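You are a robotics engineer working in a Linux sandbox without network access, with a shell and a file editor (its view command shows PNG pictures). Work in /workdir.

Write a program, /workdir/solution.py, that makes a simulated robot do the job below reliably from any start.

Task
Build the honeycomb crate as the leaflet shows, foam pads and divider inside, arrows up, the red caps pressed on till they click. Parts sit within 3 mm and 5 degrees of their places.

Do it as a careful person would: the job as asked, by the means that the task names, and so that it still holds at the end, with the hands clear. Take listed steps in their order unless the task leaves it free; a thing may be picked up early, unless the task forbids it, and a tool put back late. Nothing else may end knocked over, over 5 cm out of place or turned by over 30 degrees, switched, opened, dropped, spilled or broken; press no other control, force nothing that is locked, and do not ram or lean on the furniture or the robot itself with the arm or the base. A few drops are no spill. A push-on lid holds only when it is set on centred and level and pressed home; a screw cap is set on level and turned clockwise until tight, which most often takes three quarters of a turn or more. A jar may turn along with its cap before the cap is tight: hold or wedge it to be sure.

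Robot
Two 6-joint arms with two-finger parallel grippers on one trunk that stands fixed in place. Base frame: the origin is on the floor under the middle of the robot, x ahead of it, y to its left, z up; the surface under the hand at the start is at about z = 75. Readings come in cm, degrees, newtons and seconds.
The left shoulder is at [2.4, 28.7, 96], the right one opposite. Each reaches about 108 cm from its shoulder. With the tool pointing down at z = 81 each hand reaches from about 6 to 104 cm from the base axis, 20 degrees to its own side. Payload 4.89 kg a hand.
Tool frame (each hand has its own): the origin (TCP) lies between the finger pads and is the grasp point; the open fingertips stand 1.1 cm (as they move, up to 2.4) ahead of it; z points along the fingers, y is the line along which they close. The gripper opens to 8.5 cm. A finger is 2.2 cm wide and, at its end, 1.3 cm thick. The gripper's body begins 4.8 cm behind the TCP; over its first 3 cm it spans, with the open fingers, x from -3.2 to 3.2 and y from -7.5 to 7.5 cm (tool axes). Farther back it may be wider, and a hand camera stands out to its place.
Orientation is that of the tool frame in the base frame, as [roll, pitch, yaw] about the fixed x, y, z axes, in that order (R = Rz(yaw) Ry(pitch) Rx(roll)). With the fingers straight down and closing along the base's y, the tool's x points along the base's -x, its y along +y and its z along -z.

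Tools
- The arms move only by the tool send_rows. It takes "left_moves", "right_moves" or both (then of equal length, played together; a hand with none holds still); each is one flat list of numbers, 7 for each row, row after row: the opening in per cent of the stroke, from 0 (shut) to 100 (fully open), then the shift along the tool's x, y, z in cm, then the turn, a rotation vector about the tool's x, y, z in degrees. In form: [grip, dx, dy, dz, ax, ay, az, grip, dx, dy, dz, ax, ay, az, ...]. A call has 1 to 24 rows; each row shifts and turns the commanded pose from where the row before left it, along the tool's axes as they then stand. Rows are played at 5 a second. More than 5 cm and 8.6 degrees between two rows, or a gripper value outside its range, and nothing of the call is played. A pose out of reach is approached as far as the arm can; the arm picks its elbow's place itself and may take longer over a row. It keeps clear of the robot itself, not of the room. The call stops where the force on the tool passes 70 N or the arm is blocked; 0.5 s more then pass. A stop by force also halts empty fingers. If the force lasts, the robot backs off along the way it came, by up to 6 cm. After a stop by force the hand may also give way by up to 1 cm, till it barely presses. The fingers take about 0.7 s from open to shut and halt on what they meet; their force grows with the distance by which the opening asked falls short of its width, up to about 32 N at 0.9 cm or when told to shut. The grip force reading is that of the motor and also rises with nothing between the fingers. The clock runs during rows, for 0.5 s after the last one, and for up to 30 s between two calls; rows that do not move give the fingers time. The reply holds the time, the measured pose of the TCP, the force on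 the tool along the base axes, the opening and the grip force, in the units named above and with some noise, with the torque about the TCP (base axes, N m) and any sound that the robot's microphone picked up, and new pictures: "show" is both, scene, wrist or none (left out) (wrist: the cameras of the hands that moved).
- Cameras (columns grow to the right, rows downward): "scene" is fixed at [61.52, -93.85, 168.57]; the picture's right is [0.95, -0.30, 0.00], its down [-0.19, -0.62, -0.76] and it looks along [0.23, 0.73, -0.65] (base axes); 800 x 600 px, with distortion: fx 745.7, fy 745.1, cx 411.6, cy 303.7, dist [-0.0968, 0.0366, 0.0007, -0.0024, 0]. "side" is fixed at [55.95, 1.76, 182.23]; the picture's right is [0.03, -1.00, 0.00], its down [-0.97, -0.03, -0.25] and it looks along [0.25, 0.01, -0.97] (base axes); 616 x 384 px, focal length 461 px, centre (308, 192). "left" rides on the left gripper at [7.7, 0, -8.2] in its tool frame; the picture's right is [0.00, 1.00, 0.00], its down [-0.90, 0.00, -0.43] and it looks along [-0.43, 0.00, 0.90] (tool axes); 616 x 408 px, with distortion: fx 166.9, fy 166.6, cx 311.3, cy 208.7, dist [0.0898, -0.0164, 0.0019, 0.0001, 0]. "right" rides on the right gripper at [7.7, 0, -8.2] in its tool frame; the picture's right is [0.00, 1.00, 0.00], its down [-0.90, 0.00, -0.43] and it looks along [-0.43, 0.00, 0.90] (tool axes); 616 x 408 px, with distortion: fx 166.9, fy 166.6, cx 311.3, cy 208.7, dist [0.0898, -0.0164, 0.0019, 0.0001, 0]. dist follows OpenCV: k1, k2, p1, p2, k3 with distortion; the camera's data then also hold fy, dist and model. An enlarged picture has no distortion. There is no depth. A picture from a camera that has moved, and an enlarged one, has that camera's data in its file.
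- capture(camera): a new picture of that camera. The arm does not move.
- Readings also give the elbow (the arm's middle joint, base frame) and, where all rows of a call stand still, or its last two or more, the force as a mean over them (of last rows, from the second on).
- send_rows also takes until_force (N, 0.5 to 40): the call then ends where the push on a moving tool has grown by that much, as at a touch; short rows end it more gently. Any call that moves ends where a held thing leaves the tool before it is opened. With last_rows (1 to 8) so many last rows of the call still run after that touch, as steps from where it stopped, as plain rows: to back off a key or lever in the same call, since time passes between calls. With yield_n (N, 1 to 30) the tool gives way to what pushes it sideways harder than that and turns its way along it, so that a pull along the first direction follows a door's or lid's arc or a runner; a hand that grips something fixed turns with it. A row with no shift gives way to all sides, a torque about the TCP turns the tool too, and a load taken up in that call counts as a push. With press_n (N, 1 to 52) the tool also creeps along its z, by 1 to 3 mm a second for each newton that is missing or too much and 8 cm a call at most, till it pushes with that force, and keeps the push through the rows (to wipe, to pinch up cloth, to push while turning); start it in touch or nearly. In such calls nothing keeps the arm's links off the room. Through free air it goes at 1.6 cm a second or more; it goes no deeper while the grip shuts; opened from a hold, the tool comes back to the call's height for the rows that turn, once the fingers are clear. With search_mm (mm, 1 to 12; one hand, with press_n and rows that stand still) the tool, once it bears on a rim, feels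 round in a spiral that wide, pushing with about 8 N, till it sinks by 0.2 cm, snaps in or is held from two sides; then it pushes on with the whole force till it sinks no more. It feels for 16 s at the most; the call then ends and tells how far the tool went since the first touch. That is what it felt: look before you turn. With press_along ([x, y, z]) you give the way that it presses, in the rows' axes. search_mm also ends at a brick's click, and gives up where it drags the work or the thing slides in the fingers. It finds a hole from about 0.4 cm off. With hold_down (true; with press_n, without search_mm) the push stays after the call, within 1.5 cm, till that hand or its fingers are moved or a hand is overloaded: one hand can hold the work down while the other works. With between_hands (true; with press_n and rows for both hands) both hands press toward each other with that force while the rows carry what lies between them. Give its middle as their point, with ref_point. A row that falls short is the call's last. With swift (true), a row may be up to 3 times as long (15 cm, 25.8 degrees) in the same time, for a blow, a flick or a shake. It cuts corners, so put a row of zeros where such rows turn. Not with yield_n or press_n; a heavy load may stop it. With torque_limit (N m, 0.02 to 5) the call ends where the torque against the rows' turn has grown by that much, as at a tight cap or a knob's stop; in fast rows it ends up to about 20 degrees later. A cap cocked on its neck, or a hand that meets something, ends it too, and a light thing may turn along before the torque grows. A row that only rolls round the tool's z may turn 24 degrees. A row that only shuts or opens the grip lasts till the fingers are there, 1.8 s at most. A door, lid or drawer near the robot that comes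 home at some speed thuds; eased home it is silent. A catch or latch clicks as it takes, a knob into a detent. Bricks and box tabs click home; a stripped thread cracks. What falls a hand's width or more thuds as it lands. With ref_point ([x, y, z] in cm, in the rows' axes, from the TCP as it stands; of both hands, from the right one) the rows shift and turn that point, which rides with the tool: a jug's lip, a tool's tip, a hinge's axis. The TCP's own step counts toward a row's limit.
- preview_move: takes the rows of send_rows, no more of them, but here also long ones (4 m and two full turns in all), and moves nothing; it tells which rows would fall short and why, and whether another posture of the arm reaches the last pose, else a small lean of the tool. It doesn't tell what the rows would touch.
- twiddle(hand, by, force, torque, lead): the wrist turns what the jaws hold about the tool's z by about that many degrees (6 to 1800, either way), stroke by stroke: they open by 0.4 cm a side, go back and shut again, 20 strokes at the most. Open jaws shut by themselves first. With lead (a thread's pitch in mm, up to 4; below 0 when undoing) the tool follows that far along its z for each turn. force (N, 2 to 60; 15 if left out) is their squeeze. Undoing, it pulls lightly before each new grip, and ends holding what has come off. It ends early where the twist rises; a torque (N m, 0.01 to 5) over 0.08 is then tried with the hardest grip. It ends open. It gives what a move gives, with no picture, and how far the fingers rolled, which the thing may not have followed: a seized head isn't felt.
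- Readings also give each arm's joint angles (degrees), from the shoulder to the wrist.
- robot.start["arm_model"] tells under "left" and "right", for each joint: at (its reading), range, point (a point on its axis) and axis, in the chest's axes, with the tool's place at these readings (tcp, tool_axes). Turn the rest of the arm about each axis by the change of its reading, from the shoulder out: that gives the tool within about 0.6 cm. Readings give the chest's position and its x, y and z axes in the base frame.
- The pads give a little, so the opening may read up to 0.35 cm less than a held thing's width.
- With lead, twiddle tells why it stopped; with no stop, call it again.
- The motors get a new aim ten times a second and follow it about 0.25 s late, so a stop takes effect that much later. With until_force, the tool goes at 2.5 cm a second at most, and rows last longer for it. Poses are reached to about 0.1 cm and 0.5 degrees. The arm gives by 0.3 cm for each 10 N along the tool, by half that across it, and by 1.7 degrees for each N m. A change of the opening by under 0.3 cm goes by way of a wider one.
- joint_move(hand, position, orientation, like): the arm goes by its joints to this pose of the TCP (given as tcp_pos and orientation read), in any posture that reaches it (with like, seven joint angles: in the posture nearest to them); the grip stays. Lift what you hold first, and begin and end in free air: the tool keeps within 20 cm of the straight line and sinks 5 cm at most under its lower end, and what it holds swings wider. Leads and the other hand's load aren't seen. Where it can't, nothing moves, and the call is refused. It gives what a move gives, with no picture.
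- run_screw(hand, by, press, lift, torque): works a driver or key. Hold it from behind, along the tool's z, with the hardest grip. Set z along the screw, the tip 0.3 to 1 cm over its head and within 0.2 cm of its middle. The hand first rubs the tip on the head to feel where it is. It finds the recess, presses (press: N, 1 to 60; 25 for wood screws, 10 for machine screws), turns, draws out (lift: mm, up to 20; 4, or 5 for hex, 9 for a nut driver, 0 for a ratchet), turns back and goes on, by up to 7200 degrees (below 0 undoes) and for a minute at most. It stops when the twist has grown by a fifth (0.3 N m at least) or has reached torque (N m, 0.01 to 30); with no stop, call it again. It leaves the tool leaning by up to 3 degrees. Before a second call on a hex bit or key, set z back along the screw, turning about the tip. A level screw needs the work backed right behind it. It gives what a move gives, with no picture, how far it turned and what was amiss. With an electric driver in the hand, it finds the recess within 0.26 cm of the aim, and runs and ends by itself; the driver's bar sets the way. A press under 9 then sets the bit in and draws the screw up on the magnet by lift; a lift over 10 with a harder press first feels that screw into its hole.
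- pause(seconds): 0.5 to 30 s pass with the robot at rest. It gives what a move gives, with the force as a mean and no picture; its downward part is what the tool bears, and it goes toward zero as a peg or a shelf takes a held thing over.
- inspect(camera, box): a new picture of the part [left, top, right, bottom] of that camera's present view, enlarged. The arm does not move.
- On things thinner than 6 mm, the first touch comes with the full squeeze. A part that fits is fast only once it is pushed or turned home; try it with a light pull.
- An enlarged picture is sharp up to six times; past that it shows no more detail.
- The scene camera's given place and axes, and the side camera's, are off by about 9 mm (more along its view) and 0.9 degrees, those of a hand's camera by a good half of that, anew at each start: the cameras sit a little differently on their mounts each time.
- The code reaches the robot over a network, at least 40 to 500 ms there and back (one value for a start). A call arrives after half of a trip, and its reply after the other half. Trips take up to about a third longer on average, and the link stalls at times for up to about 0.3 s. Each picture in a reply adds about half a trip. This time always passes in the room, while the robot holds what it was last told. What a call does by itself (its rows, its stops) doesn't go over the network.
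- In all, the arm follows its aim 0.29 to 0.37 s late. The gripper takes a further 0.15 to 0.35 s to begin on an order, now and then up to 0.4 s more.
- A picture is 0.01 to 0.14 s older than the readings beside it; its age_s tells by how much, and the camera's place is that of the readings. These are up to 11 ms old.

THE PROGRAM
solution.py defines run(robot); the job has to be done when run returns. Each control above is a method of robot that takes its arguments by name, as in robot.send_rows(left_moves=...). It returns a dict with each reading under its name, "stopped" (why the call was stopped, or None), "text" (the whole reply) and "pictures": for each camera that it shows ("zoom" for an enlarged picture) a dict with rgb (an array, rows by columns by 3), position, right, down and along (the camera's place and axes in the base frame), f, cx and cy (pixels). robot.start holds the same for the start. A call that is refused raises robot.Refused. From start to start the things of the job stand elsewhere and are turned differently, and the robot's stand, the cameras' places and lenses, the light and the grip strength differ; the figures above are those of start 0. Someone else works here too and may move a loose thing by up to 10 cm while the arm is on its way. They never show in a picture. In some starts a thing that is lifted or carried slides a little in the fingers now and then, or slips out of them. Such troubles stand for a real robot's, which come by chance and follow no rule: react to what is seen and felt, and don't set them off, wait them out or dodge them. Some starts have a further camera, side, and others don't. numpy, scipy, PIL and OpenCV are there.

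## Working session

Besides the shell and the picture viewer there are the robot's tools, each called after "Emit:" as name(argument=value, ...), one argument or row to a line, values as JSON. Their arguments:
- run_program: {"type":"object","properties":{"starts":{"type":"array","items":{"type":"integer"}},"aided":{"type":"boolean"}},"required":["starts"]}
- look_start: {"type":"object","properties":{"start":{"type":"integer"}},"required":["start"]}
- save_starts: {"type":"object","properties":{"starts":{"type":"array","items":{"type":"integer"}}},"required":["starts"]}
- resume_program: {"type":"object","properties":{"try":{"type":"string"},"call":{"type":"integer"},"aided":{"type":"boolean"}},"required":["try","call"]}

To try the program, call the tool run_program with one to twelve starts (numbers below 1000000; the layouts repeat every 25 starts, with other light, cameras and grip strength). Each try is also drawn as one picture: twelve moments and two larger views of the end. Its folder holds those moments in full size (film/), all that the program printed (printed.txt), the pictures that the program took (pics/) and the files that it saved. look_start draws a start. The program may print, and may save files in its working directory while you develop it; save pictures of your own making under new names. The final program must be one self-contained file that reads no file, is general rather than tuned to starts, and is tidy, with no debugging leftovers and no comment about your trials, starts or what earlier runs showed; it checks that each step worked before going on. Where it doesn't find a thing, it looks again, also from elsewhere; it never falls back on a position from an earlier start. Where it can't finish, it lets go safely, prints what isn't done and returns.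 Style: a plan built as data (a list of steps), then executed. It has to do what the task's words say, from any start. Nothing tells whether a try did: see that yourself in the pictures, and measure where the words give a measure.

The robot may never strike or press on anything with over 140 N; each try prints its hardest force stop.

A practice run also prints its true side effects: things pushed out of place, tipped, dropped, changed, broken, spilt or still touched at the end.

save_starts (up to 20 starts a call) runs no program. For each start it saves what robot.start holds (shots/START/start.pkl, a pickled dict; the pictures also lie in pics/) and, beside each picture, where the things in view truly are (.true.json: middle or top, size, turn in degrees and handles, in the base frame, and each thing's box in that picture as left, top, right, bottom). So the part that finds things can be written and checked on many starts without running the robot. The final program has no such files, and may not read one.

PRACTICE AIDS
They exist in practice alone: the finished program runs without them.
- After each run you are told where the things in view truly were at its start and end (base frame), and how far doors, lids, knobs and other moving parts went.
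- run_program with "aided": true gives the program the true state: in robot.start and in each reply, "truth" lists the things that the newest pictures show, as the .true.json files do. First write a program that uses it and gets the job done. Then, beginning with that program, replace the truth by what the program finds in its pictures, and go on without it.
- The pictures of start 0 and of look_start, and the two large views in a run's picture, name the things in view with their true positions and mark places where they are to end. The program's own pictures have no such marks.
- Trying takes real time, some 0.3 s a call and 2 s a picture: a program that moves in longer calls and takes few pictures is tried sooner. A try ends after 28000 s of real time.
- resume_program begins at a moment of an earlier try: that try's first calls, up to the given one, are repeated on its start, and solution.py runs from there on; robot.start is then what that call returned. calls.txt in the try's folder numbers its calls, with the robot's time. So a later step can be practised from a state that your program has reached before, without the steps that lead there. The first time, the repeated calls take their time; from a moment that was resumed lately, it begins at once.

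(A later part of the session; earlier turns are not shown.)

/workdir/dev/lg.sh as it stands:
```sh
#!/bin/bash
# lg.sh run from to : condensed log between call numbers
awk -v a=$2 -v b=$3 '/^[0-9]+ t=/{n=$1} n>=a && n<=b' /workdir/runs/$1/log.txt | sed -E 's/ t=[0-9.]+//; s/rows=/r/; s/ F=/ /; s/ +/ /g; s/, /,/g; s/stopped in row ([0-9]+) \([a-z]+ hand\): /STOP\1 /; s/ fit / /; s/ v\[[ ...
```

```bash
cd /workdir && grep -n "##" runs/015_start0/log.txt | head -4 | cut -c1-80; n=$(awk '/^[0-9]+ t=/{n=$1} /post does not go/{print n; exit}' runs/015_start0/log.txt); dev/lg.sh 015_start0 $((n-22)) $((n+22)) | grep -v " base "
```

```text
252:## the post does not go into its place; trying again
293:## the post is no longer where it was; trying again
418:## the long wall is 0.4 cm off its place; trying again
469:##   #376 right [74.55, -11.19, 102.82] [ 1.  -1.9 -0.9] stopped in row 12 (
176 R r1 6 [82.37,-6.14,91.62] [179.5,2.8,178.9] w=3.11 [ 0.4 0.5 -0.5] 
177 R r1 6 [82.19,-6.06,91.63] [179.5,2.8,179.0] w=3.11 [ 0. 0. -0.5] 
178 R r3 6 [82.26,-6.04,90.33] [179.3,2.2,179.0] w=3.11 [-1.2 0.5 0.1] 
179 R r2 12 [82.21,-6.15,89.55] [179.4,2.5,179.0] w=3.11 [ 0. 0.2 -0.1] 
180 R r3 12 [82.25,-5.97,88.95] [-180.0,2.5,179.0] w=3.11 [-0.6 -4.2 10.4] 
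181 R r1 [82.25,-5.97,88.97] [-180.0,2.5,179.0] w=4.8 [ 0.1 -0.8 -0.4] 
182 R r18 10 [82.22,-6.03,96.94] [179.6,2.6,179.0] w=4.8 [0.2 0.5 0.1] 
 fit91 post [82.35 -6.61 80.27 0. 0. 90.58] e=0.71 c=0.72 err [-0.21 -0.06 0.02] tilt 0.0/0
 fit92 post [82.19 -6.66 80.4 1.4 0.46 89.73] e=0.78 c=0.67 err [-0.2 -0.05 0.16] tilt 1.5/0
 fit93 post [82.17 -6.67 80.45 1.34 0.52 89.33] e=0.77 c=0.65 err [-0.22 -0.05 0.2 ] tilt 1.4/0
185 R r17 [90.6,-15.55,93.12] [179.9,-15.2,89.9] w=4.8 [-0.2 0.6 0.1] 
 fit94 post [ 90. -15.56 75.77 0. 0. -91.24] e=0.96 c=0.64 err [ 0.04 -0.12 0.02] tilt 0.0/0
 fit95 post [ 90.07 -17.42 75.77 0. 0. -93.48] e=0.62 c=0.88 err [0.08 2. 0.02] tilt 0.0/0
 fit96 post [ 90.09 -16.02 75.77 0. 0. 0.21] e=0.51 c=0.42 err [0.14 0.54 0.02] tilt 0.0/0
 fit97 post [ 90.36 -15.98 75.77 0. 0. 84.15] e=0.35 c=0.52 err [-0.63 0.62 0.02] tilt 0.0/0
 fit98 post [ 89.99 -15.7 75.77 0. 0. -178.97] e=0.67 c=0.48 err [-1.05 -0.26 0.02] tilt 0.0/0
187 R r1 6 [90.62,-15.74,93.01] [179.9,-15.1,89.0] w=4.8 [-0.3 -0.2 0.1] 
188 R r1 6 [90.45,-15.68,93.21] [179.9,-15.1,89.0] w=4.8 [ 0.1 -0.5 0. ] 
189 R r1 6 [90.62,-15.85,93.02] [179.9,-15.1,89.0] w=4.8 [ 0.1 -0.2 -0.8] 
190 R r1 6 [90.47,-15.68,93.11] [179.9,-15.1,89.0] w=4.8 [ 0.2 -0.4 0.5] 
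191 R r1 6 [90.54,-15.7,93.11] [179.9,-15.1,89.0] w=4.8 [-0.2 -0.1 -0.3] 
192 R r17 6 [90.56,-15.63,84.66] [179.9,-15.1,89.0] w=4.8 [-0.1 -1.2 0.3] 
193 R r1 6 [90.56,-15.76,84.47] [179.9,-15.1,89.0] w=4.8 [0.5 0.4 0.3] 
194 R r1 [90.56,-15.75,84.47] [179.9,-15.1,89.0] w=3.12 [-0.8 0.3 0.3] 
195 R r7 20 [90.64,-15.77,87.76] [179.9,-15.1,89.0] w=3.12 [-0.4 0.2 -0.1] 
196 R r24 [72.97,0.08,110.94] [171.1,2.2,-154.1] w=3.05 [ 0.3 -0.2 -0.3] 
197 R r24 [76.12,9.31,111.98] [179.9,-15.2,-0.2] w=3.05 [0. 0.2 0.4] 
198 R r8 [81.72,13.57,93.64] [179.9,-15.2,-0.3] w=3.05 [-0.2 0.7 0.5] 
 fit100 post [ 82.46 14.02 84.43 0.58 3.32 -178.73] e=0.87 c=0.93 err [-0.04 -0.09 0.04] tilt 3.4/4
 fit101 post [ 82.46 14.02 84.43 0.59 3.3 -178.75] e=0.87 c=0.93 err [-0.04 -0.09 0.04] tilt 3.3/4
## the post does not go into its place; trying again
201 R r24 [65.67,-8.27,119.18] [-174.2,0.9,-99.9] w=3.05 [ 0. -0.2 0.1] 
202 R r24 [82.61,-16.8,111.25] [177.3,-10.0,107.8] w=3.05 [-0.5 -0.9 0.2] 
203 R r11 [91.0,-15.69,90.07] [-179.9,-11.8,87.4] w=3.05 [0.2 0. 0.9] 
204 R r4 6 [90.49,-15.75,88.42] [-179.9,-11.8,87.4] w=3.05 [ 0.1 0.5 -0.8] 
205 R r9 4 [90.5,-15.75,85.07] [-179.9,-11.5,87.4] w=3.05 [-1.4 0.1 1. ] STOP9 the force on the tool changed by as much as was asked; t
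206 R r1 [90.52,-15.75,85.07] [-179.9,-11.9,87.5] w=4.81 [ 0.1 0.4 -0.6] 
207 R r17 10 [90.47,-15.75,93.21] [-179.6,-12.5,87.4] w=4.81 [-0.3 -0.7 0.1] 
208 R r6 [90.51,-15.69,93.03] [179.7,-19.9,89.3] w=4.81 [ 0.4 -0.3 -0.1] 
 fit102 post [ 89.97 -15.51 75.83 0.29 -0.37 -92.24] e=0.95 c=0.60 err [-0.03 -0.04 0.09] tilt 0.5/0
 fit103 post [ 89.97 -17.29 75.83 0.29 -0.37 -87.09] e=0.65 c=0.72 err [ 0.01 -1.77 0.09] tilt 0.5/0
 fit104 post [ 89.97 -15.54 75.83 -0.37 -0.28 -1.82] e=0.62 c=0.28 err [0.01 1.03 0.08] tilt 0.5/0
 fit105 post [ 90.13 -15.74 75.83 -0.25 0.4 93.17] e=0.38 c=0.35 err [-0.98 0.82 0.08] tilt 0.5/0
 fit106 post [ 90.33 -15.94 75.84 0.36 0.3 175.48] e=0.40 c=0.64 err [-0.79 -0.4 0.09] tilt 0.5/0
210 R r1 6 [90.4,-15.64,93.13] [179.8,-19.9,87.7] w=4.81 [0.4 0.8 0.2] 
211 R r17 6 [90.49,-15.41,84.87] [179.7,-19.9,87.8] w=4.81 [-0.3 -0.1 -0.9] 
212 R r1 6 [90.48,-15.72,84.61] [179.7,-19.9,87.8] w=4.81 [ 0.3 -0.1 0.1] 
213 R r1 [90.49,-15.73,84.62] [179.7,-19.9,87.8] w=3.09 [ 0.2 -0.2 0.8] 
214 R r7 20 [90.54,-15.78,87.69] [-179.9,-20.5,87.6] w=3.09 [-0.3 0.8 -0.1] 
215 R r24 [82.28,-11.4,108.06] [175.9,28.5,-166.1] w=3.09 [ 1.4 0.7 -0.8] 
216 R r24 [81.31,12.03,101.92] [-176.5,-19.0,-8.2] w=3.09 [ 0.5 -0.5 -1. ] 
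217 R r5 [82.17,13.64,94.19] [-179.5,-19.8,-0.8] w=3.09 [-0.5 0.4 -1.5] 
 fit108 post [ 82.46 14.17 84.98 -0.03 0.45 -178.87] e=0.88 c=0.91 err [-0.03 -0.09 0.03] tilt 0.5/1
 fit109 post [ 82.46 14.17 84.98 -0.04 0.44 -178.74] e=0.88 c=0.91 err [-0.03 -0.09 0.02] tilt 0.4/1
220 R r4 6 [82.21,13.74,92.41] [-178.8,-19.4,-2.6] w=3.09 [ 0. 0.2 -0.4] 
```

```bash
cd /workdir && ls && ls src dev runs && wc -l src/*.py && cat src/a_geometry.py src/b_parts.py
```

```text
__pycache__
dev
pics
runs
shots
solution.py
src
start0
summ.py
dev:
build.sh
cams0.pkl
ed.py
fake.py
kin.py
lg.sh
lib0.py
lib1.py
meas1.py
mech1.py
mech2.py
mont.py
rec.py
t.py
vis0.py
wrap.py

runs:
002_start1
004_start0
005_start0
006_start0
006_start3
007_start0
008_start0
009_start0
010_start0
011_start0
011_start1
011_start2
011_start3
011_start4
011_start5
012_start0
012_start8
013_start0
013_start8
014_start0
014_start8
015_start0
015_start8

src:
a_geometry.py
b_parts.py
c_vision.py
d_hands.py
e_grips.py
f_cell.py
g_choice.py
h_builder.py
i_plan.py
  147 src/a_geometry.py
  189 src/b_parts.py
  327 src/c_vision.py
  190 src/d_hands.py
   89 src/e_grips.py
  268 src/f_cell.py
   68 src/g_choice.py
  273 src/h_builder.py
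   38 src/i_plan.py
 1589 total
"""Builds the honeycomb crate: pads, posts, divider, walls, lid and caps, in the leaflet's order.

The parts are found by fitting their drawn shapes to the pictures of the hand cameras, which are
first calibrated on the crate's base. Lengths are in cm, angles in degrees, forces in N.
"""
import itertools
import math
from dataclasses import dataclass, field
from functools import cached_property

import cv2
import numpy as np
from scipy.ndimage import gaussian_filter1d
from scipy.optimize import least_squares
from scipy.spatial import ConvexHull
from scipy.spatial.transform import Rotation

RANDOM = np.random.default_rng(0)
UP = np.array([0.0, 0.0, 1.0])
SIGNS = list(itertools.product((1, -1), repeat=2))


class Trouble(Exception):
    """Something did not go as planned; the message says what."""


# ---------------------------------------------------------------- frames and boxes

def twist(steps):
    """Frames from rows of a shift and a rotation vector."""
    steps = np.asarray(steps, float)
    out = np.tile(np.eye(4), steps.shape[:-1] + (1, 1))
    out[..., :3, 3] = steps[..., :3]
    turns = Rotation.from_rotvec(steps[..., 3:].reshape(-1, 3), degrees=True)
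    out[..., :3, :3] = turns.as_matrix().reshape(out[..., :3, :3].shape)
    return out


def shift(x=0.0, y=0.0, z=0.0):
    return twist([x, y, z, 0, 0, 0])


def turn(x=0.0, y=0.0, z=0.0):
    return twist([0, 0, 0, x, y, z])


def inv(frames):
    return np.linalg.inv(frames)


def apply(frame, points):
    return np.asarray(points, float) @ frame[:3, :3].T + frame[:3, 3]


def rotation_vector(frame):
    return Rotation.from_matrix(frame[:3, :3]).as_rotvec(degrees=True)


def difference(a, b):
    """How far, and by what angle, two frames differ."""
    return np.linalg.norm(a[:3, 3] - b[:3, 3]), np.linalg.norm(rotation_vector(inv(a) @ b))


def between(a, b, step, angle):
    """Evenly spaced frames after a, up to and including b."""
    length, swing = difference(a, b)
    count = max(1, math.ceil(max(length / step, swing / angle)))
    share = np.arange(1, count + 1)[:, None] / count
    out = a @ twist(share * np.r_[0, 0, 0, rotation_vector(inv(a) @ b)])
    out[:, :3, 3] = a[:3, 3] + share * (b[:3, 3] - a[:3, 3])
    return out


def unit(vectors):
    return vectors / np.maximum(np.linalg.norm(vectors, axis=-1, keepdims=True), 1e-9)


def tilt_of(frame):
    return math.degrees(math.acos(np.clip(frame[2, 2], -1, 1)))


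def heading(vector):
    return math.degrees(math.atan2(vector[1], vector[0]))


def leaning(azimuth, tilt):
    """The tool pointing down and leaning toward azimuth, with its camera on the low side."""
    return turn(z=azimuth) @ turn(y=180 - tilt)


@dataclass
class Boxes:
    """Oriented boxes: their frames and half sizes."""
    frames: np.ndarray
    half: np.ndarray

    @staticmethod
    def spanning(*spans):
        """Boxes along the axes, each given as x0, x1, y0, y1, z0, z1."""
        spans = np.array(spans, float).reshape(-1, 3, 2)
        middles = np.c_[spans.mean(2), np.zeros((len(spans), 3))]
        return Boxes(twist(middles), np.abs(spans[..., 1] - spans[..., 0]) / 2)

    @staticmethod
    def join(groups):
        return Boxes(np.concatenate([group.frames for group in groups], -3),
                     np.concatenate([group.half for group in groups]))

    def at(self, poses):
        return Boxes(poses[..., None, :, :] @ self.frames, self.half)

    def corners(self):
        signs = np.array(list(itertools.product((1, -1), repeat=3)))
        local = self.half[:, None] * signs
        return (local @ self.frames[:, :3, :3].swapaxes(1, 2) + self.frames[:, None, :3, 3])

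    def gaps(self, other, far=5.0):
        """For each pose of these boxes, a lower bound of their distance from the others."""
        frames = self.frames.reshape(-1, len(self.half), 4, 4)
        extent = np.einsum('pbij,bj->pbi', np.abs(frames[..., :3, :3]), self.half)
        other_extent = np.einsum('bij,bj->bi', np.abs(other.frames[:, :3, :3]), other.half)
        apart = np.abs(frames[:, :, None, :3, 3] - other.frames[:, :3, 3])
        pose, i, j = np.nonzero((apart - extent[:, :, None] - other_extent).max(-1) < far)
        a, b = frames[pose, i], other.frames[j]
        axes_a, axes_b = a[:, :3, :3].swapaxes(1, 2), b[:, :3, :3].swapaxes(1, 2)
        crossed = np.cross(axes_a[:, :, None], axes_b[:, None]).reshape(-1, 9, 3)
        axes = np.concatenate([axes_a, axes_b, unit(crossed)], 1)
        gap = np.abs(axes @ (b[:, :3, 3:] - a[:, :3, 3:]))
        gap -= np.abs(axes @ a[:, :3, :3]) @ self.half[i][..., None]
        gap -= np.abs(axes @ b[:, :3, :3]) @ other.half[j][..., None]
        gap[np.linalg.norm(axes, axis=2) < 0.5] = -np.inf
        out = np.full(len(frames), far)
        np.minimum.at(out, pose, gap.max((1, 2), initial=-np.inf))
        return out

    def first_hits(self, eye, rays, grow=0.0):
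        """In how many of its own lengths each ray from the eye meets a box."""
        nearest = np.full(len(rays), np.inf)
        for frame, half in zip(self.frames, self.half + grow):
            start = (eye - frame[:3, 3]) @ frame[:3, :3]
            along = frame[:3, :3].T @ rays.T + 1e-12
            one, two = (-half - start)[:, None] / along, (half - start)[:, None] / along
            enter, leave = np.minimum(one, two).max(0), np.maximum(one, two).min(0)
            nearest = np.where((0 < enter) & (enter < leave), np.minimum(nearest, enter), nearest)
        return nearest


# ---------------------------------------------------------------- the kit

DECK_HEIGHT = 5.3           # top of the base above the bench
HOLDER_HEIGHT = 0.8         # the rack's and the post holder's floor above the bench
PEG_X, PEG_Y = 10.5, 7.2    # the pegs, from the middle of the base
PEG_HEIGHT = 2.4
RAIL_HEIGHT = 1.6
WALL_HEIGHT = 9.95
PIN_TOP = 12.7
LID_THICKNESS = 1.5
PAD_OFFSET = 3.7


def block(x0, x1, y0, y1, z0, z1):
    return list(itertools.product((x0, x1), (y0, y1), (z0, z1)))


def barrel(*rings, sides=24):
    """A round body from rings of radius and height."""
    angles = np.arange(sides) * 2 * math.pi / sides
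    return [(r * math.cos(a), r * math.sin(a), z) for r, z in rings for a in angles]


def outline(corners, normal):
    """The lines of a figure that is drawn on a face."""
    return [(a, b, normal) for a, b in zip(corners, corners[1:] + corners[:1])]


def square(x, y, half, z):
    return [(x + i * half, y + j * half, z) for i, j in ((1, 1), (-1, 1), (-1, -1), (1, -1))]


class Shape:
    """A kind of part: points on its edges and faces to see it by, and boxes to keep clear of."""

    def __init__(self, name, colour, bodies, solids, spacing, lines=(), turns=2):
        self.name, self.colour, self.turns = name, colour, turns
        self.solids = Boxes.spanning(*solids)
        self.hulls = [ConvexHull(np.array(body, float)) for body in bodies]
        self.vertices = np.concatenate([hull.points for hull in self.hulls])
        low, high = self.vertices.min(0), self.vertices.max(0)
        self.middle, self.size = (low + high) / 2, high - low
        self.radius = np.linalg.norm(self.size) / 2
        edges = [edge for hull in self.hulls for edge in self.edges_of(hull)]
        edges += [(np.array(a), np.array(b), normal, normal, True) for a, b, normal in lines]
        samples = []
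        for a, b, left, right, sharp in edges:
            count = max(1, round(np.linalg.norm(b - a) / spacing))
            samples += [np.r_[a + (b - a) * (i + 0.5) / count, unit(b - a), left, right, sharp]
                        for i in range(count)]
        samples = RANDOM.permutation(samples)
        self.points, self.along, self.left, self.right = np.split(samples[:, :12], 4, axis=1)
        self.sharp = samples[:, 12] > 0
        self.coats = [self.coat(colour, 56)]

    @staticmethod
    def edges_of(hull):
        for face, neighbours in enumerate(hull.neighbors):
            for other in neighbours[neighbours > face]:
                left, right = hull.equations[[face, other], :3]
                if left @ right < 0.9999:
                    a, b = hull.points[np.intersect1d(*hull.simplices[[face, other]])]
                    yield a, b, left, right, left @ right < 0.4

    def coat(self, colour, count, weight=lambda at, normal: 1):
        """A colour, with points on the faces that have it, and their normals."""
        corners = np.concatenate([hull.points[hull.simplices] for hull in self.hulls])
        normals = np.concatenate([hull.equations[:, :3] for hull in self.hulls])
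        sides = corners[:, 1:] - corners[:, :1]
        area = np.linalg.norm(np.cross(sides[:, 0], sides[:, 1]), axis=1)
        area *= weight(corners.mean(1), normals)
        faces = np.searchsorted(area.cumsum(), (np.arange(count) + 0.5) / count * area.sum())
        points = np.einsum('nk,nkj->nj', RANDOM.dirichlet((1, 1, 1), count), corners[faces])
        return colour, points, normals[faces]

    def alike(self, pose):
        """The pose and those that look the same."""
        return pose @ twist(np.outer(np.arange(self.turns) * 360 / self.turns, (0, 0, 0, 0, 0, 1)))

    def distances(self, poses, pose):
        """How far the part's corners are, at each of the poses, from where they are at one."""
        corners = np.c_[self.solids.corners()[0], np.ones(8)].T
        return np.min([np.linalg.norm((poses - same)[:, :3] @ corners, axis=1).max(1)
                       for same in self.alike(pose)], axis=0)

    def hides(self, eye, points):
        """Which of its own points the shape hides from an eye given in its own frame."""
        hidden = np.zeros(len(points), bool)
        for hull in self.hulls:
            normals, offsets = hull.equations[:, :3], hull.equations[:, 3] + 0.02
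            rate = (points - eye) @ normals.T + 1e-12
            cross = -(normals @ eye + offsets) / rate
            enter = np.where(rate < 0, cross, 0).max(1)
            hidden |= enter < np.where(rate > 0, cross, 1).min(1).clip(max=1)
        return hidden


def make_base():
    pegs = [(x * PEG_X - 0.54, x * PEG_X + 0.54, y * PEG_Y - 0.54, y * PEG_Y + 0.54, 0, 2.0)
            for x, y in SIGNS]
    rails = [(-7, 7, 0.57 * side, 0.86 * side, 0, RAIL_HEIGHT) for side in (1, -1)]
    bodies = [block(-12.5, 12.5, -9.2, 9.2, -0.02, 0)]
    bodies += [block(*rail[:5], 1.25) + block(-7, 7, 0.94 * rail[3], *rail[3:]) for rail in rails]
    bodies += [block(*peg) + square(x * PEG_X, y * PEG_Y, 0.32, PEG_HEIGHT)
               for peg, (x, y) in zip(pegs, SIGNS)]
    solids = [(-12.5, 12.5, -9.2, 9.2, -DECK_HEIGHT, 0), (-14, 14, -10.7, 10.7, -DECK_HEIGHT, -3)]
    solids += rails + [peg[:5] + (PEG_HEIGHT,) for peg in pegs]
    shape = Shape('base', 'card', bodies, solids, 0.6)
    shape.coats = [shape.coat('card', 32, lambda at, normal: (at[:, 2] < 0.1) * normal[:, 2] > 0)]
    return shape


def make_post():
    """Its channels open toward +x and +y."""
    core = (-1, 1, -1, 1, 0, WALL_HEIGHT)
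    bodies = [block(*core), barrel((0.5, WALL_HEIGHT), (0.5, 12.2), (0.28, PIN_TOP), sides=16)]
    for side in (1, -1):
        section = [(0.6, 0), (0.85, 0), (0.85, WALL_HEIGHT), (0.78, WALL_HEIGHT), (0.6, 9.35)]
        flange = [(out, side * across, z) for out in (1, 2.1) for across, z in section]
        bodies += [flange, [(y, x, z) for x, y, z in flange]]
    solids = [core, (-0.5, 0.5, -0.5, 0.5, WALL_HEIGHT, PIN_TOP),
              (1, 2.1, -0.85, 0.85, 0, WALL_HEIGHT), (-0.85, 0.85, 1, 2.1, 0, WALL_HEIGHT)]
    return Shape('post', 'blue', bodies, solids, 0.6, turns=1)


def make_board(name, colour, length, height):
    span = (-length / 2, length / 2, -0.5, 0.5, 0, height)
    shape = Shape(name, 'card', [block(*span)], [span], 0.5)
    shape.coats = [shape.coat(colour, 28, lambda at, normal: np.abs(normal[:, 1])),
                   shape.coat('card', 28, lambda at, normal: 1 - np.abs(normal[:, 1]))]
    return shape


def make_lid():
    plate = (-12.5, 12.5, -9.2, 9.2, 0, LID_THICKNESS)
    handle = (-6, 6, -2, 2, LID_THICKNESS, 4.5)
    holes = [line for x, y in SIGNS
             for line in outline(square(x * PEG_X, y * PEG_Y, 0.62, LID_THICKNESS), UP)]
    return Shape('lid', 'card', [block(*plate), block(*handle)], [plate, handle], 0.6, holes)


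def make_pad():
    plan = [(6.83, 2.4), (7.69, 2.12), (7.98, 1.25)]
    rings = [(0.1, 0.0), (0.0, 0.4), (0.0, 1.6), (0.09, 1.95)]
    body = [(i * (x - inset), j * (y - inset), z)
            for x, y in plan for inset, z in rings for i, j in SIGNS]
    shape = Shape('pad', 'pale', [body], [(-8, 8, -2.4, 2.4, 0, 2)], 0.4)
    shape.coats = [shape.coat('white', 32), shape.coat('pale', 24)]
    shape.sharp[:] = False
    return shape


def make_cap():
    body = barrel((1.39, 0), (1.39, 1.7), (1.25, 1.8))
    return Shape('cap', 'red', [body], [(-1.3, 1.3, -1.3, 1.3, 0, 1.8)], 0.25, turns=24)


BASE, POST, LID, PAD, CAP = make_base(), make_post(), make_lid(), make_pad(), make_cap()
DIVIDER = make_board('divider', 'pale', 19.6, 8.5)
LONG_WALL = make_board('long wall', 'card', 18.9, WALL_HEIGHT)
SHORT_WALL = make_board('short wall', 'card', 12.3, WALL_HEIGHT)
BOARDS = (DIVIDER, LONG_WALL, SHORT_WALL)


# ---------------------------------------------------------------- the robot's body

CAMERA = shift(7.7, 0, -8.2) @ turn(y=-25.47) @ turn(z=90)


def fingertip(opening):
    """How far the fingertips stand ahead of the TCP."""
    return math.sqrt(5.7 ** 2 - (opening / 2 - 0.6) ** 2) - 3.3


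def gripper_boxes(opening):
    face, tip = opening / 2, fingertip(opening)
    swing = math.degrees(math.asin((face - 0.6) / 5.7))
    finger = Boxes.join([
        Boxes.spanning((-1.1, 1.1, face, face + 0.72, tip - 3.75, tip),
                       (-0.9, 0.9, face, face + 1.3, tip - 3.75, tip - 0.9),
                       (-1.4, 1.4, face, face + 3.1, tip - 5.0, tip - 3.35),
                       (-1.4, 1.4, 4.3, 7.5, -9, -3.4)),
        Boxes.spanning((-1.8, 1.8, -0.5, 0.6, 0, 6)).at(shift(0, 1.32, -7.2) @ turn(x=-swing))])
    body = Boxes.spanning((-2, 2, -3.4, 3.4, -5.9, -4.8), (-3.2, 3.2, -4.3, 4.3, -8, -5.9),
                          (-3.7, 3.7, -3.7, 3.7, -29, -8), (-5.6, 0, -2, 2, -12.3, -8.1))
    housing = Boxes.spanning((-2.3, 2.3, -1.3, 1.3, -3.2, -0.2)).at(CAMERA)
    return Boxes.join([finger, finger.at(turn(z=180)), body, housing])
```

```bash
cd /workdir && cat src/c_vision.py
```

```text
# ---------------------------------------------------------------- pictures

DIRECTIONS = 8              # edges are sorted by so many directions
COARSE = 4                  # pixels to a cell of the map of what is in the way


@dataclass
class Camera:
    """A hand camera: how it sits on its mount, and the colour that it gives to grey."""
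    error: np.ndarray = field(default_factory=lambda: np.zeros(6))
    balance: np.ndarray = field(default_factory=lambda: np.ones(3, np.float32))

    def adapt(self, rgb):
        pixels = rgb.reshape(-1, 3).astype(np.float32)
        high, low = pixels.max(1), pixels.min(1)
        grey = np.median(pixels[(high > 50) & (high < 235) & (low > 0.68 * high)], axis=0)
        self.balance = grey.mean() / grey


class View:
    """An undistorted picture, with the pose of the hand that took it."""

    def __init__(self, picture, camera, tool, body):
        self.camera, self.tool, self.body = camera, tool, body
        self.rgb = picture['rgb'].astype(np.float32) * camera.balance / 255
        self.focal, self.centre = float(picture['f']), (float(picture['cx']), float(picture['cy']))
        self.size = self.rgb.shape[1::-1]
        self.colours, self.distances = {}, {}

    @property
    def pose(self):
        return self.tool @ CAMERA @ twist(self.camera.error)

    def project(self, points, pose=None):
        local = apply(inv(self.pose if pose is None else pose), points)
        return local[:, :2] / np.maximum(local[:, 2:], 0.1) * self.focal + self.centre

    @cached_property
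    def tones(self):
        return cv2.GaussianBlur(self.rgb, (0, 0), 0.8)

    @cached_property
    def slopes(self):
        eased = np.sqrt(self.tones + 0.01)
        return [cv2.Sobel(eased, cv2.CV_32F, *order) / 8 for order in ((1, 0), (0, 1))]

    @cached_property
    def faint(self):
        """The weakest slope that counts as an edge rather than as grain."""
        return max(0.004, 3.5 * float(np.percentile(np.hypot(*self.slopes).mean(2), 30)))

    def colour(self, name):
        if name not in self.colours:
            smooth = cv2.GaussianBlur(self.rgb, (0, 0), 1.0)
            hue, strength, value = cv2.split(cv2.cvtColor(smooth, cv2.COLOR_RGB2HSV))
            plain = (strength < 0.25) & (value > 0.15)
            bench = np.percentile(value[plain], 30) if plain.any() else 1.0
            self.colours[name] = {
                'card': (hue > 13) & (hue < 56) & (strength > 0.3),
                'red': ((hue < 13) | (hue > 335)) & (strength > 0.4) & (value > 0.08),
                'blue': (hue > 195) & (hue < 270) & (strength > 0.22),
                'white': plain & (value > 1.2 * bench),
                'pale': (strength < 0.55) & (value > 0.12)}[name]
        return self.colours[name]

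    def edge_distances(self, colour):
        """For each direction, how far each pixel is from an edge that borders on the colour."""
        if colour not in self.distances:
            dx, dy = self.slopes
            channel = (dx ** 2 + dy ** 2).argmax(2)[..., None]
            dx, dy = (np.take_along_axis(d, channel, 2)[..., 0] for d in (dx, dy))
            scale = 100 / self.faint
            edges = cv2.Canny((dx * scale).astype(np.int16), (dy * scale).astype(np.int16),
                              100, 180, L2gradient=True) > 0
            edges &= cv2.dilate(self.colour(colour).astype(np.uint8), np.ones((7, 7))) > 0
            direction = np.arctan2(dx, -dy) * DIRECTIONS / math.pi
            maps = []
            for index in range(DIRECTIONS):
                off = np.abs((direction - index + DIRECTIONS / 2) % DIRECTIONS - DIRECTIONS / 2)
                maps.append(cv2.distanceTransform((~(edges & (off < 1))).astype(np.uint8),
                                                  cv2.DIST_L2, 5))
            self.distances[colour] = np.array(maps).clip(max=1000)
        return self.distances[colour]

    def free_depth(self, others):
        """How far the camera sees, pixel by pixel, before the robot or the other boxes."""
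        columns, rows = (math.ceil(length / COARSE) for length in self.size)
        pixels = (np.mgrid[:rows, :columns].reshape(2, -1).T[:, ::-1] + 0.5) * COARSE
        rays = np.c_[(pixels - self.centre) / self.focal, np.ones(len(pixels))]
        boxes = Boxes.join([self.body, *others]).at(inv(self.pose))
        depth = boxes.first_hits(np.zeros(3), rays).clip(max=1e4).reshape(rows, columns)
        depth = cv2.erode(depth.astype(np.float32), np.ones((3, 3)))
        depth = depth.repeat(COARSE, 0).repeat(COARSE, 1)[:self.size[1], :self.size[0]]
        return np.pad(depth[4:-4, 4:-4], 4, constant_values=-1)

    def nearest_edges(self, pixels, normals, reach):
        """The offset along each normal of the likeliest edge within reach, or nan."""
        steps = np.arange(-reach - 2, reach + 2.1, 0.5)
        profile = 0
        for aside in (-2, -1, 0, 1, 2):
            start = pixels + aside * normals[:, ::-1] * (1, -1)
            spots = (start[:, None] + normals[:, None] * steps[:, None]).astype(np.float32)
            profile = profile + cv2.remap(self.tones, spots, None, cv2.INTER_LINEAR,
                                          borderMode=cv2.BORDER_REPLICATE) / 5
        slope = gaussian_filter1d(profile, 1.0, axis=1, order=1) ** 2
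        slope = np.sqrt((slope / (profile.mean(1, keepdims=True) + 0.01)).mean(2))
        before, here, after = slope[:, :-2], slope[:, 1:-1], slope[:, 2:]
        peak = (here >= before) & (here > after) & (here > 0.6 * self.faint)
        peak &= np.abs(steps[1:-1]) <= reach
        merit = peak * np.sqrt(here) * np.exp(-(steps[1:-1] / reach) ** 2)
        best = np.arange(len(pixels)), merit.argmax(1)
        bend = np.minimum(before[best] - 2 * here[best] + after[best], -1e-9)
        offset = steps[1:-1][best[1]] + 0.25 * (before[best] - after[best]) / bend
        return np.where(peak[best], offset, np.nan)


# ---------------------------------------------------------------- fitting shapes to pictures

@dataclass
class Fit:
    pose: np.ndarray
    edges: float            # share of the edges in view that the pictures show
    colour: float           # share of the surface in view that has the right colour

    def merit(self):
        return self.edges + 0.5 * self.colour

    @property
    def good(self):
        return self.edges > 0.55 and self.colour > 0.45

    @property
    def sure(self):
        return self.good and self.edges > 0.75


class Matcher:
    """Compares poses of one shape with some views, in which the other boxes may hide it."""

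    def __init__(self, shape, views, others=()):
        self.shape, self.views = shape, views
        self.depths = [view.free_depth(others) for view in views]

    @staticmethod
    def turned(local, vectors):
        rows = local[:, :3, :3].swapaxes(0, 1).reshape(-1, 3)
        return (rows @ vectors.T.astype(np.float32)).reshape(3, len(local), len(vectors))

    def sight(self, view, free, local, points):
        """Pixel numbers, rays and visibility of the points, for each pose in the camera's frame."""
        x, y, z = self.turned(local, points) + local[:, :3, 3].T[..., None]
        depth = np.maximum(z, 1)
        x, y = x / depth, y / depth
        u, v = ((slope * view.focal + (centre + 0.5)).clip(0, size - 1).astype(np.int32)
                for slope, centre, size in zip((x, y), view.centre, view.size))
        pixel = v * view.size[0] + u
        return pixel, (x, y, depth), (z > 1) & (depth < free.take(pixel) + 0.5)

    @staticmethod
    def facing(local, points, normals):
        eyes = -np.einsum('nji,nj->ni', local[:, :3, :3], local[:, :3, 3])
        return eyes @ normals.T.astype(np.float32) > (points * normals).sum(1, dtype=np.float32)

    def contours(self, local, some):
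        shape = self.shape
        left = self.facing(local, shape.points[some], shape.left[some])
        right = self.facing(local, shape.points[some], shape.right[some])
        return (left ^ right) | (left & right & shape.sharp[some])

    def colour_share(self, poses):
        shape, right, count = self.shape, 0.0, 2.0
        for view, free in zip(self.views, self.depths):
            local = (inv(view.pose) @ poses).astype(np.float32)
            for colour, points, normals in shape.coats:
                pixel, _, seen = self.sight(view, free, local, points)
                seen &= self.facing(local, points, normals)
                right = right + (seen & view.colour(colour).take(pixel)).sum(1)
                count = count + seen.sum(1)
        return right / count

    def edge_share(self, poses, tolerance, some):
        shape, near, count = self.shape, 0.0, 1e-6
        for view, free in zip(self.views, self.depths):
            local = (inv(view.pose) @ poses).astype(np.float32)
            pixel, (x, y, z), seen = self.sight(view, free, local, shape.points[some])
            contour = self.contours(local, some)
            seen &= contour
            dx, dy, dz = self.turned(local, shape.along[some])
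            direction = np.rint(np.arctan2(dy - y * dz, dx - x * dz) * (DIRECTIONS / math.pi))
            layer = direction.astype(np.int32) & (DIRECTIONS - 1)
            off = view.edge_distances(shape.colour).take(layer * free.size + pixel)
            near = near + (seen / (1 + (off / (1 + float(tolerance) * view.focal / z)) ** 2)).sum(1)
            count = count + 0.15 * contour.sum(1) + 0.85 * seen.sum(1)
        return near / count

    def rate(self, poses, tolerance, some=slice(400)):
        batches = np.array_split(poses, 1 + len(poses) // 300)
        return np.concatenate([self.edge_share(batch, tolerance, some)
                               + 0.5 * self.colour_share(batch) for batch in batches])

    def search(self, pose, pivot, spread, tries=1500):
        """The best rated pose within the spread of shifts and turns about the pivot frame."""
        spread = np.asarray(spread, float)
        grain = np.r_[1, 1, 1, np.full(3, 57 / self.shape.radius)] * (spread > 0)
        free = spread > 0
        first = np.clip((np.prod(spread[free] / grain[free]) / tries) ** (1 / free.sum()), 0.08, 1)

        def poses(steps):
            return pivot @ twist(steps) @ inv(pivot) @ pose

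        flock = RANDOM.uniform(-1, 1, (tries, 6)) * spread
        flock[:tries // 5] *= RANDOM.uniform(0, 0.3, (tries // 5, 1))
        for tolerance in np.geomspace(first, 0.03, 7):
            order = np.argsort(-self.rate(poses(flock), tolerance))
            flock = flock[order[:40]]
            a, b, c = (flock[RANDOM.integers(len(flock), size=240)] for _ in range(3))
            jitter = RANDOM.normal(size=a.shape) * RANDOM.uniform(0, 1, (240, 1)) * tolerance
            young = a + RANDOM.uniform(0, 0.7, (240, 1)) * (b - c) + jitter * grain
            flock = np.r_[flock, young.clip(-spread, spread)]
        return poses(flock[0])

    def matches(self, view, free, pose, reach):
        """The shape's points in view, the edges found for them and the normals of these."""
        shape = self.shape
        local = (inv(view.pose) @ pose)[None].astype(np.float32)
        seen = self.sight(view, free, local, shape.points)[2][0] & self.contours(local, ...)[0]
        seen[seen] = ~shape.hides(inv(local[0])[:3, 3], shape.points[seen])
        points = shape.points[seen]
        pixels = view.project(apply(pose, points))
        along = view.project(apply(pose, points + 0.05 * shape.along[seen])) - pixels
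        normals = unit(along)[:, ::-1] * (1, -1)
        offsets = view.nearest_edges(pixels, normals, reach) if len(points) else np.zeros(0)
        found = np.isfinite(offsets)
        edges = pixels + normals * offsets[:, None]
        return points[found], edges[found], normals[found], len(points)

    def all_matches(self, pose, reach):
        return [self.matches(view, free, pose, reach)
                for view, free in zip(self.views, self.depths)]

    def misfit(self, matches, pose, cameras=None):
        cameras = cameras or [view.pose for view in self.views]
        return np.concatenate([((view.project(apply(pose, points), camera) - edges) * normals
                                ).sum(1) for view, camera, (points, edges, normals, _)
                               in zip(self.views, cameras, matches)])

    def polish(self, pose, pivot, spread):
        """Moves the pose onto the nearest edges, to a fraction of a pixel."""
        spread = np.asarray(spread, float)
        basis = np.diag(spread)[spread > 0]

        def moved(amounts):
            return pivot @ twist(amounts @ basis) @ inv(pivot) @ pose

        amounts = np.zeros(len(basis))
        for reach in (4, 3, 2):
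            matches = self.all_matches(moved(amounts), reach)
            amounts = least_squares(lambda a: np.r_[self.misfit(matches, moved(a)), a], amounts,
                                    loss='cauchy', f_scale=reach / 3, max_nfev=8).x
        return self.judge(moved(amounts))

    def judge(self, pose):
        matches = self.all_matches(pose, 2)
        close = np.abs(self.misfit(matches, pose)) < 1.6
        return Fit(pose, close.sum() / (4 + sum(match[3] for match in matches)),
                   float(self.colour_share(pose[None])[0]))

    def fit(self, pose, spread, pivot=None, tries=1500):
        """The pose near the given one that the views show; by default it turns on the spot."""
        if pivot is None:
            pivot = shift(*apply(pose, self.shape.middle))
        return self.polish(self.search(pose, pivot, spread, tries), pivot, spread)

    def shortlist(self, seeds, tolerance, count):
        """The most promising of many poses, the best first."""
        share = np.concatenate([self.colour_share(batch)
                                for batch in np.array_split(seeds, 1 + len(seeds) // 1000)])
        seeds = seeds[np.argsort(-share)[:min(30000, (share > 0.45).sum())]]
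        return seeds[np.argsort(-self.rate(seeds, tolerance, slice(120)))[:count]]

    def discover(self, seeds, spread, count):
        """Fits from the first seeds that lie well apart and from look-alikes, the best first."""
        fits = []
        while len(seeds) and len(fits) < count:
            fits.append(self.fit(seeds[0], spread, tries=500))
            apart = self.shape.distances(seeds, seeds[0]) > max(spread[:2])
            seeds = seeds[apart & (self.shape.distances(seeds, fits[-1].pose) > 1.2)]
        best = max(fits, key=Fit.merit, default=None)
        if best and best.good:
            fits += self.look_alikes(best.pose)
        return sorted(fits, key=Fit.merit, reverse=True)

    def look_alikes(self, pose):
        """Fits of the poses that share most of their edges with the given one."""
        if self.shape is POST:
            return [self.fit(pose @ turn(z=angle), (0.4, 0.4, 0, 0, 0, 6), pose, tries=300)
                    for angle in (90, 180, 270)]
        if self.shape in (PAD, *BOARDS):
            return [self.fit(pose, (5, 0.2, 0, 0, 0, 2), pose, tries=500)]
        return []


def calibrate(camera, views, base):
    """Finds how the camera sits on its hand from views of the base; returns the base's fit."""
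    matchers = [Matcher(BASE, [view]) for view in views]
    fits = [matcher.fit(base, (2.5, 2.5, 2.5, 0, 0, 3), tries=3000) for matcher in matchers]
    fits = [matcher.polish(fit.pose, base, (1, 1, 1, 1, 1, 1))
            for matcher, fit in zip(matchers, fits)]
    matches = [matcher.all_matches(fit.pose, 2)[0] for matcher, fit in zip(matchers, fits)]
    together = Matcher(BASE, views)

    def placed(values):
        return base @ twist([*values[6:9], 0, 0, values[9]])

    def misfit(values):
        cameras = [view.tool @ CAMERA @ twist(values[:6]) for view in views]
        return np.r_[together.misfit(matches, placed(values), cameras), 0.2 * values[:6]]

    values = np.r_[camera.error, np.zeros(4)]
    for reach in (6, 3, 2, 2):
        values = least_squares(misfit, values, loss='cauchy', f_scale=reach / 2).x
        camera.error = values[:6]
        together = Matcher(BASE, views)
        matches = together.all_matches(placed(values), max(2, reach / 2))
    return together.judge(placed(values))
```

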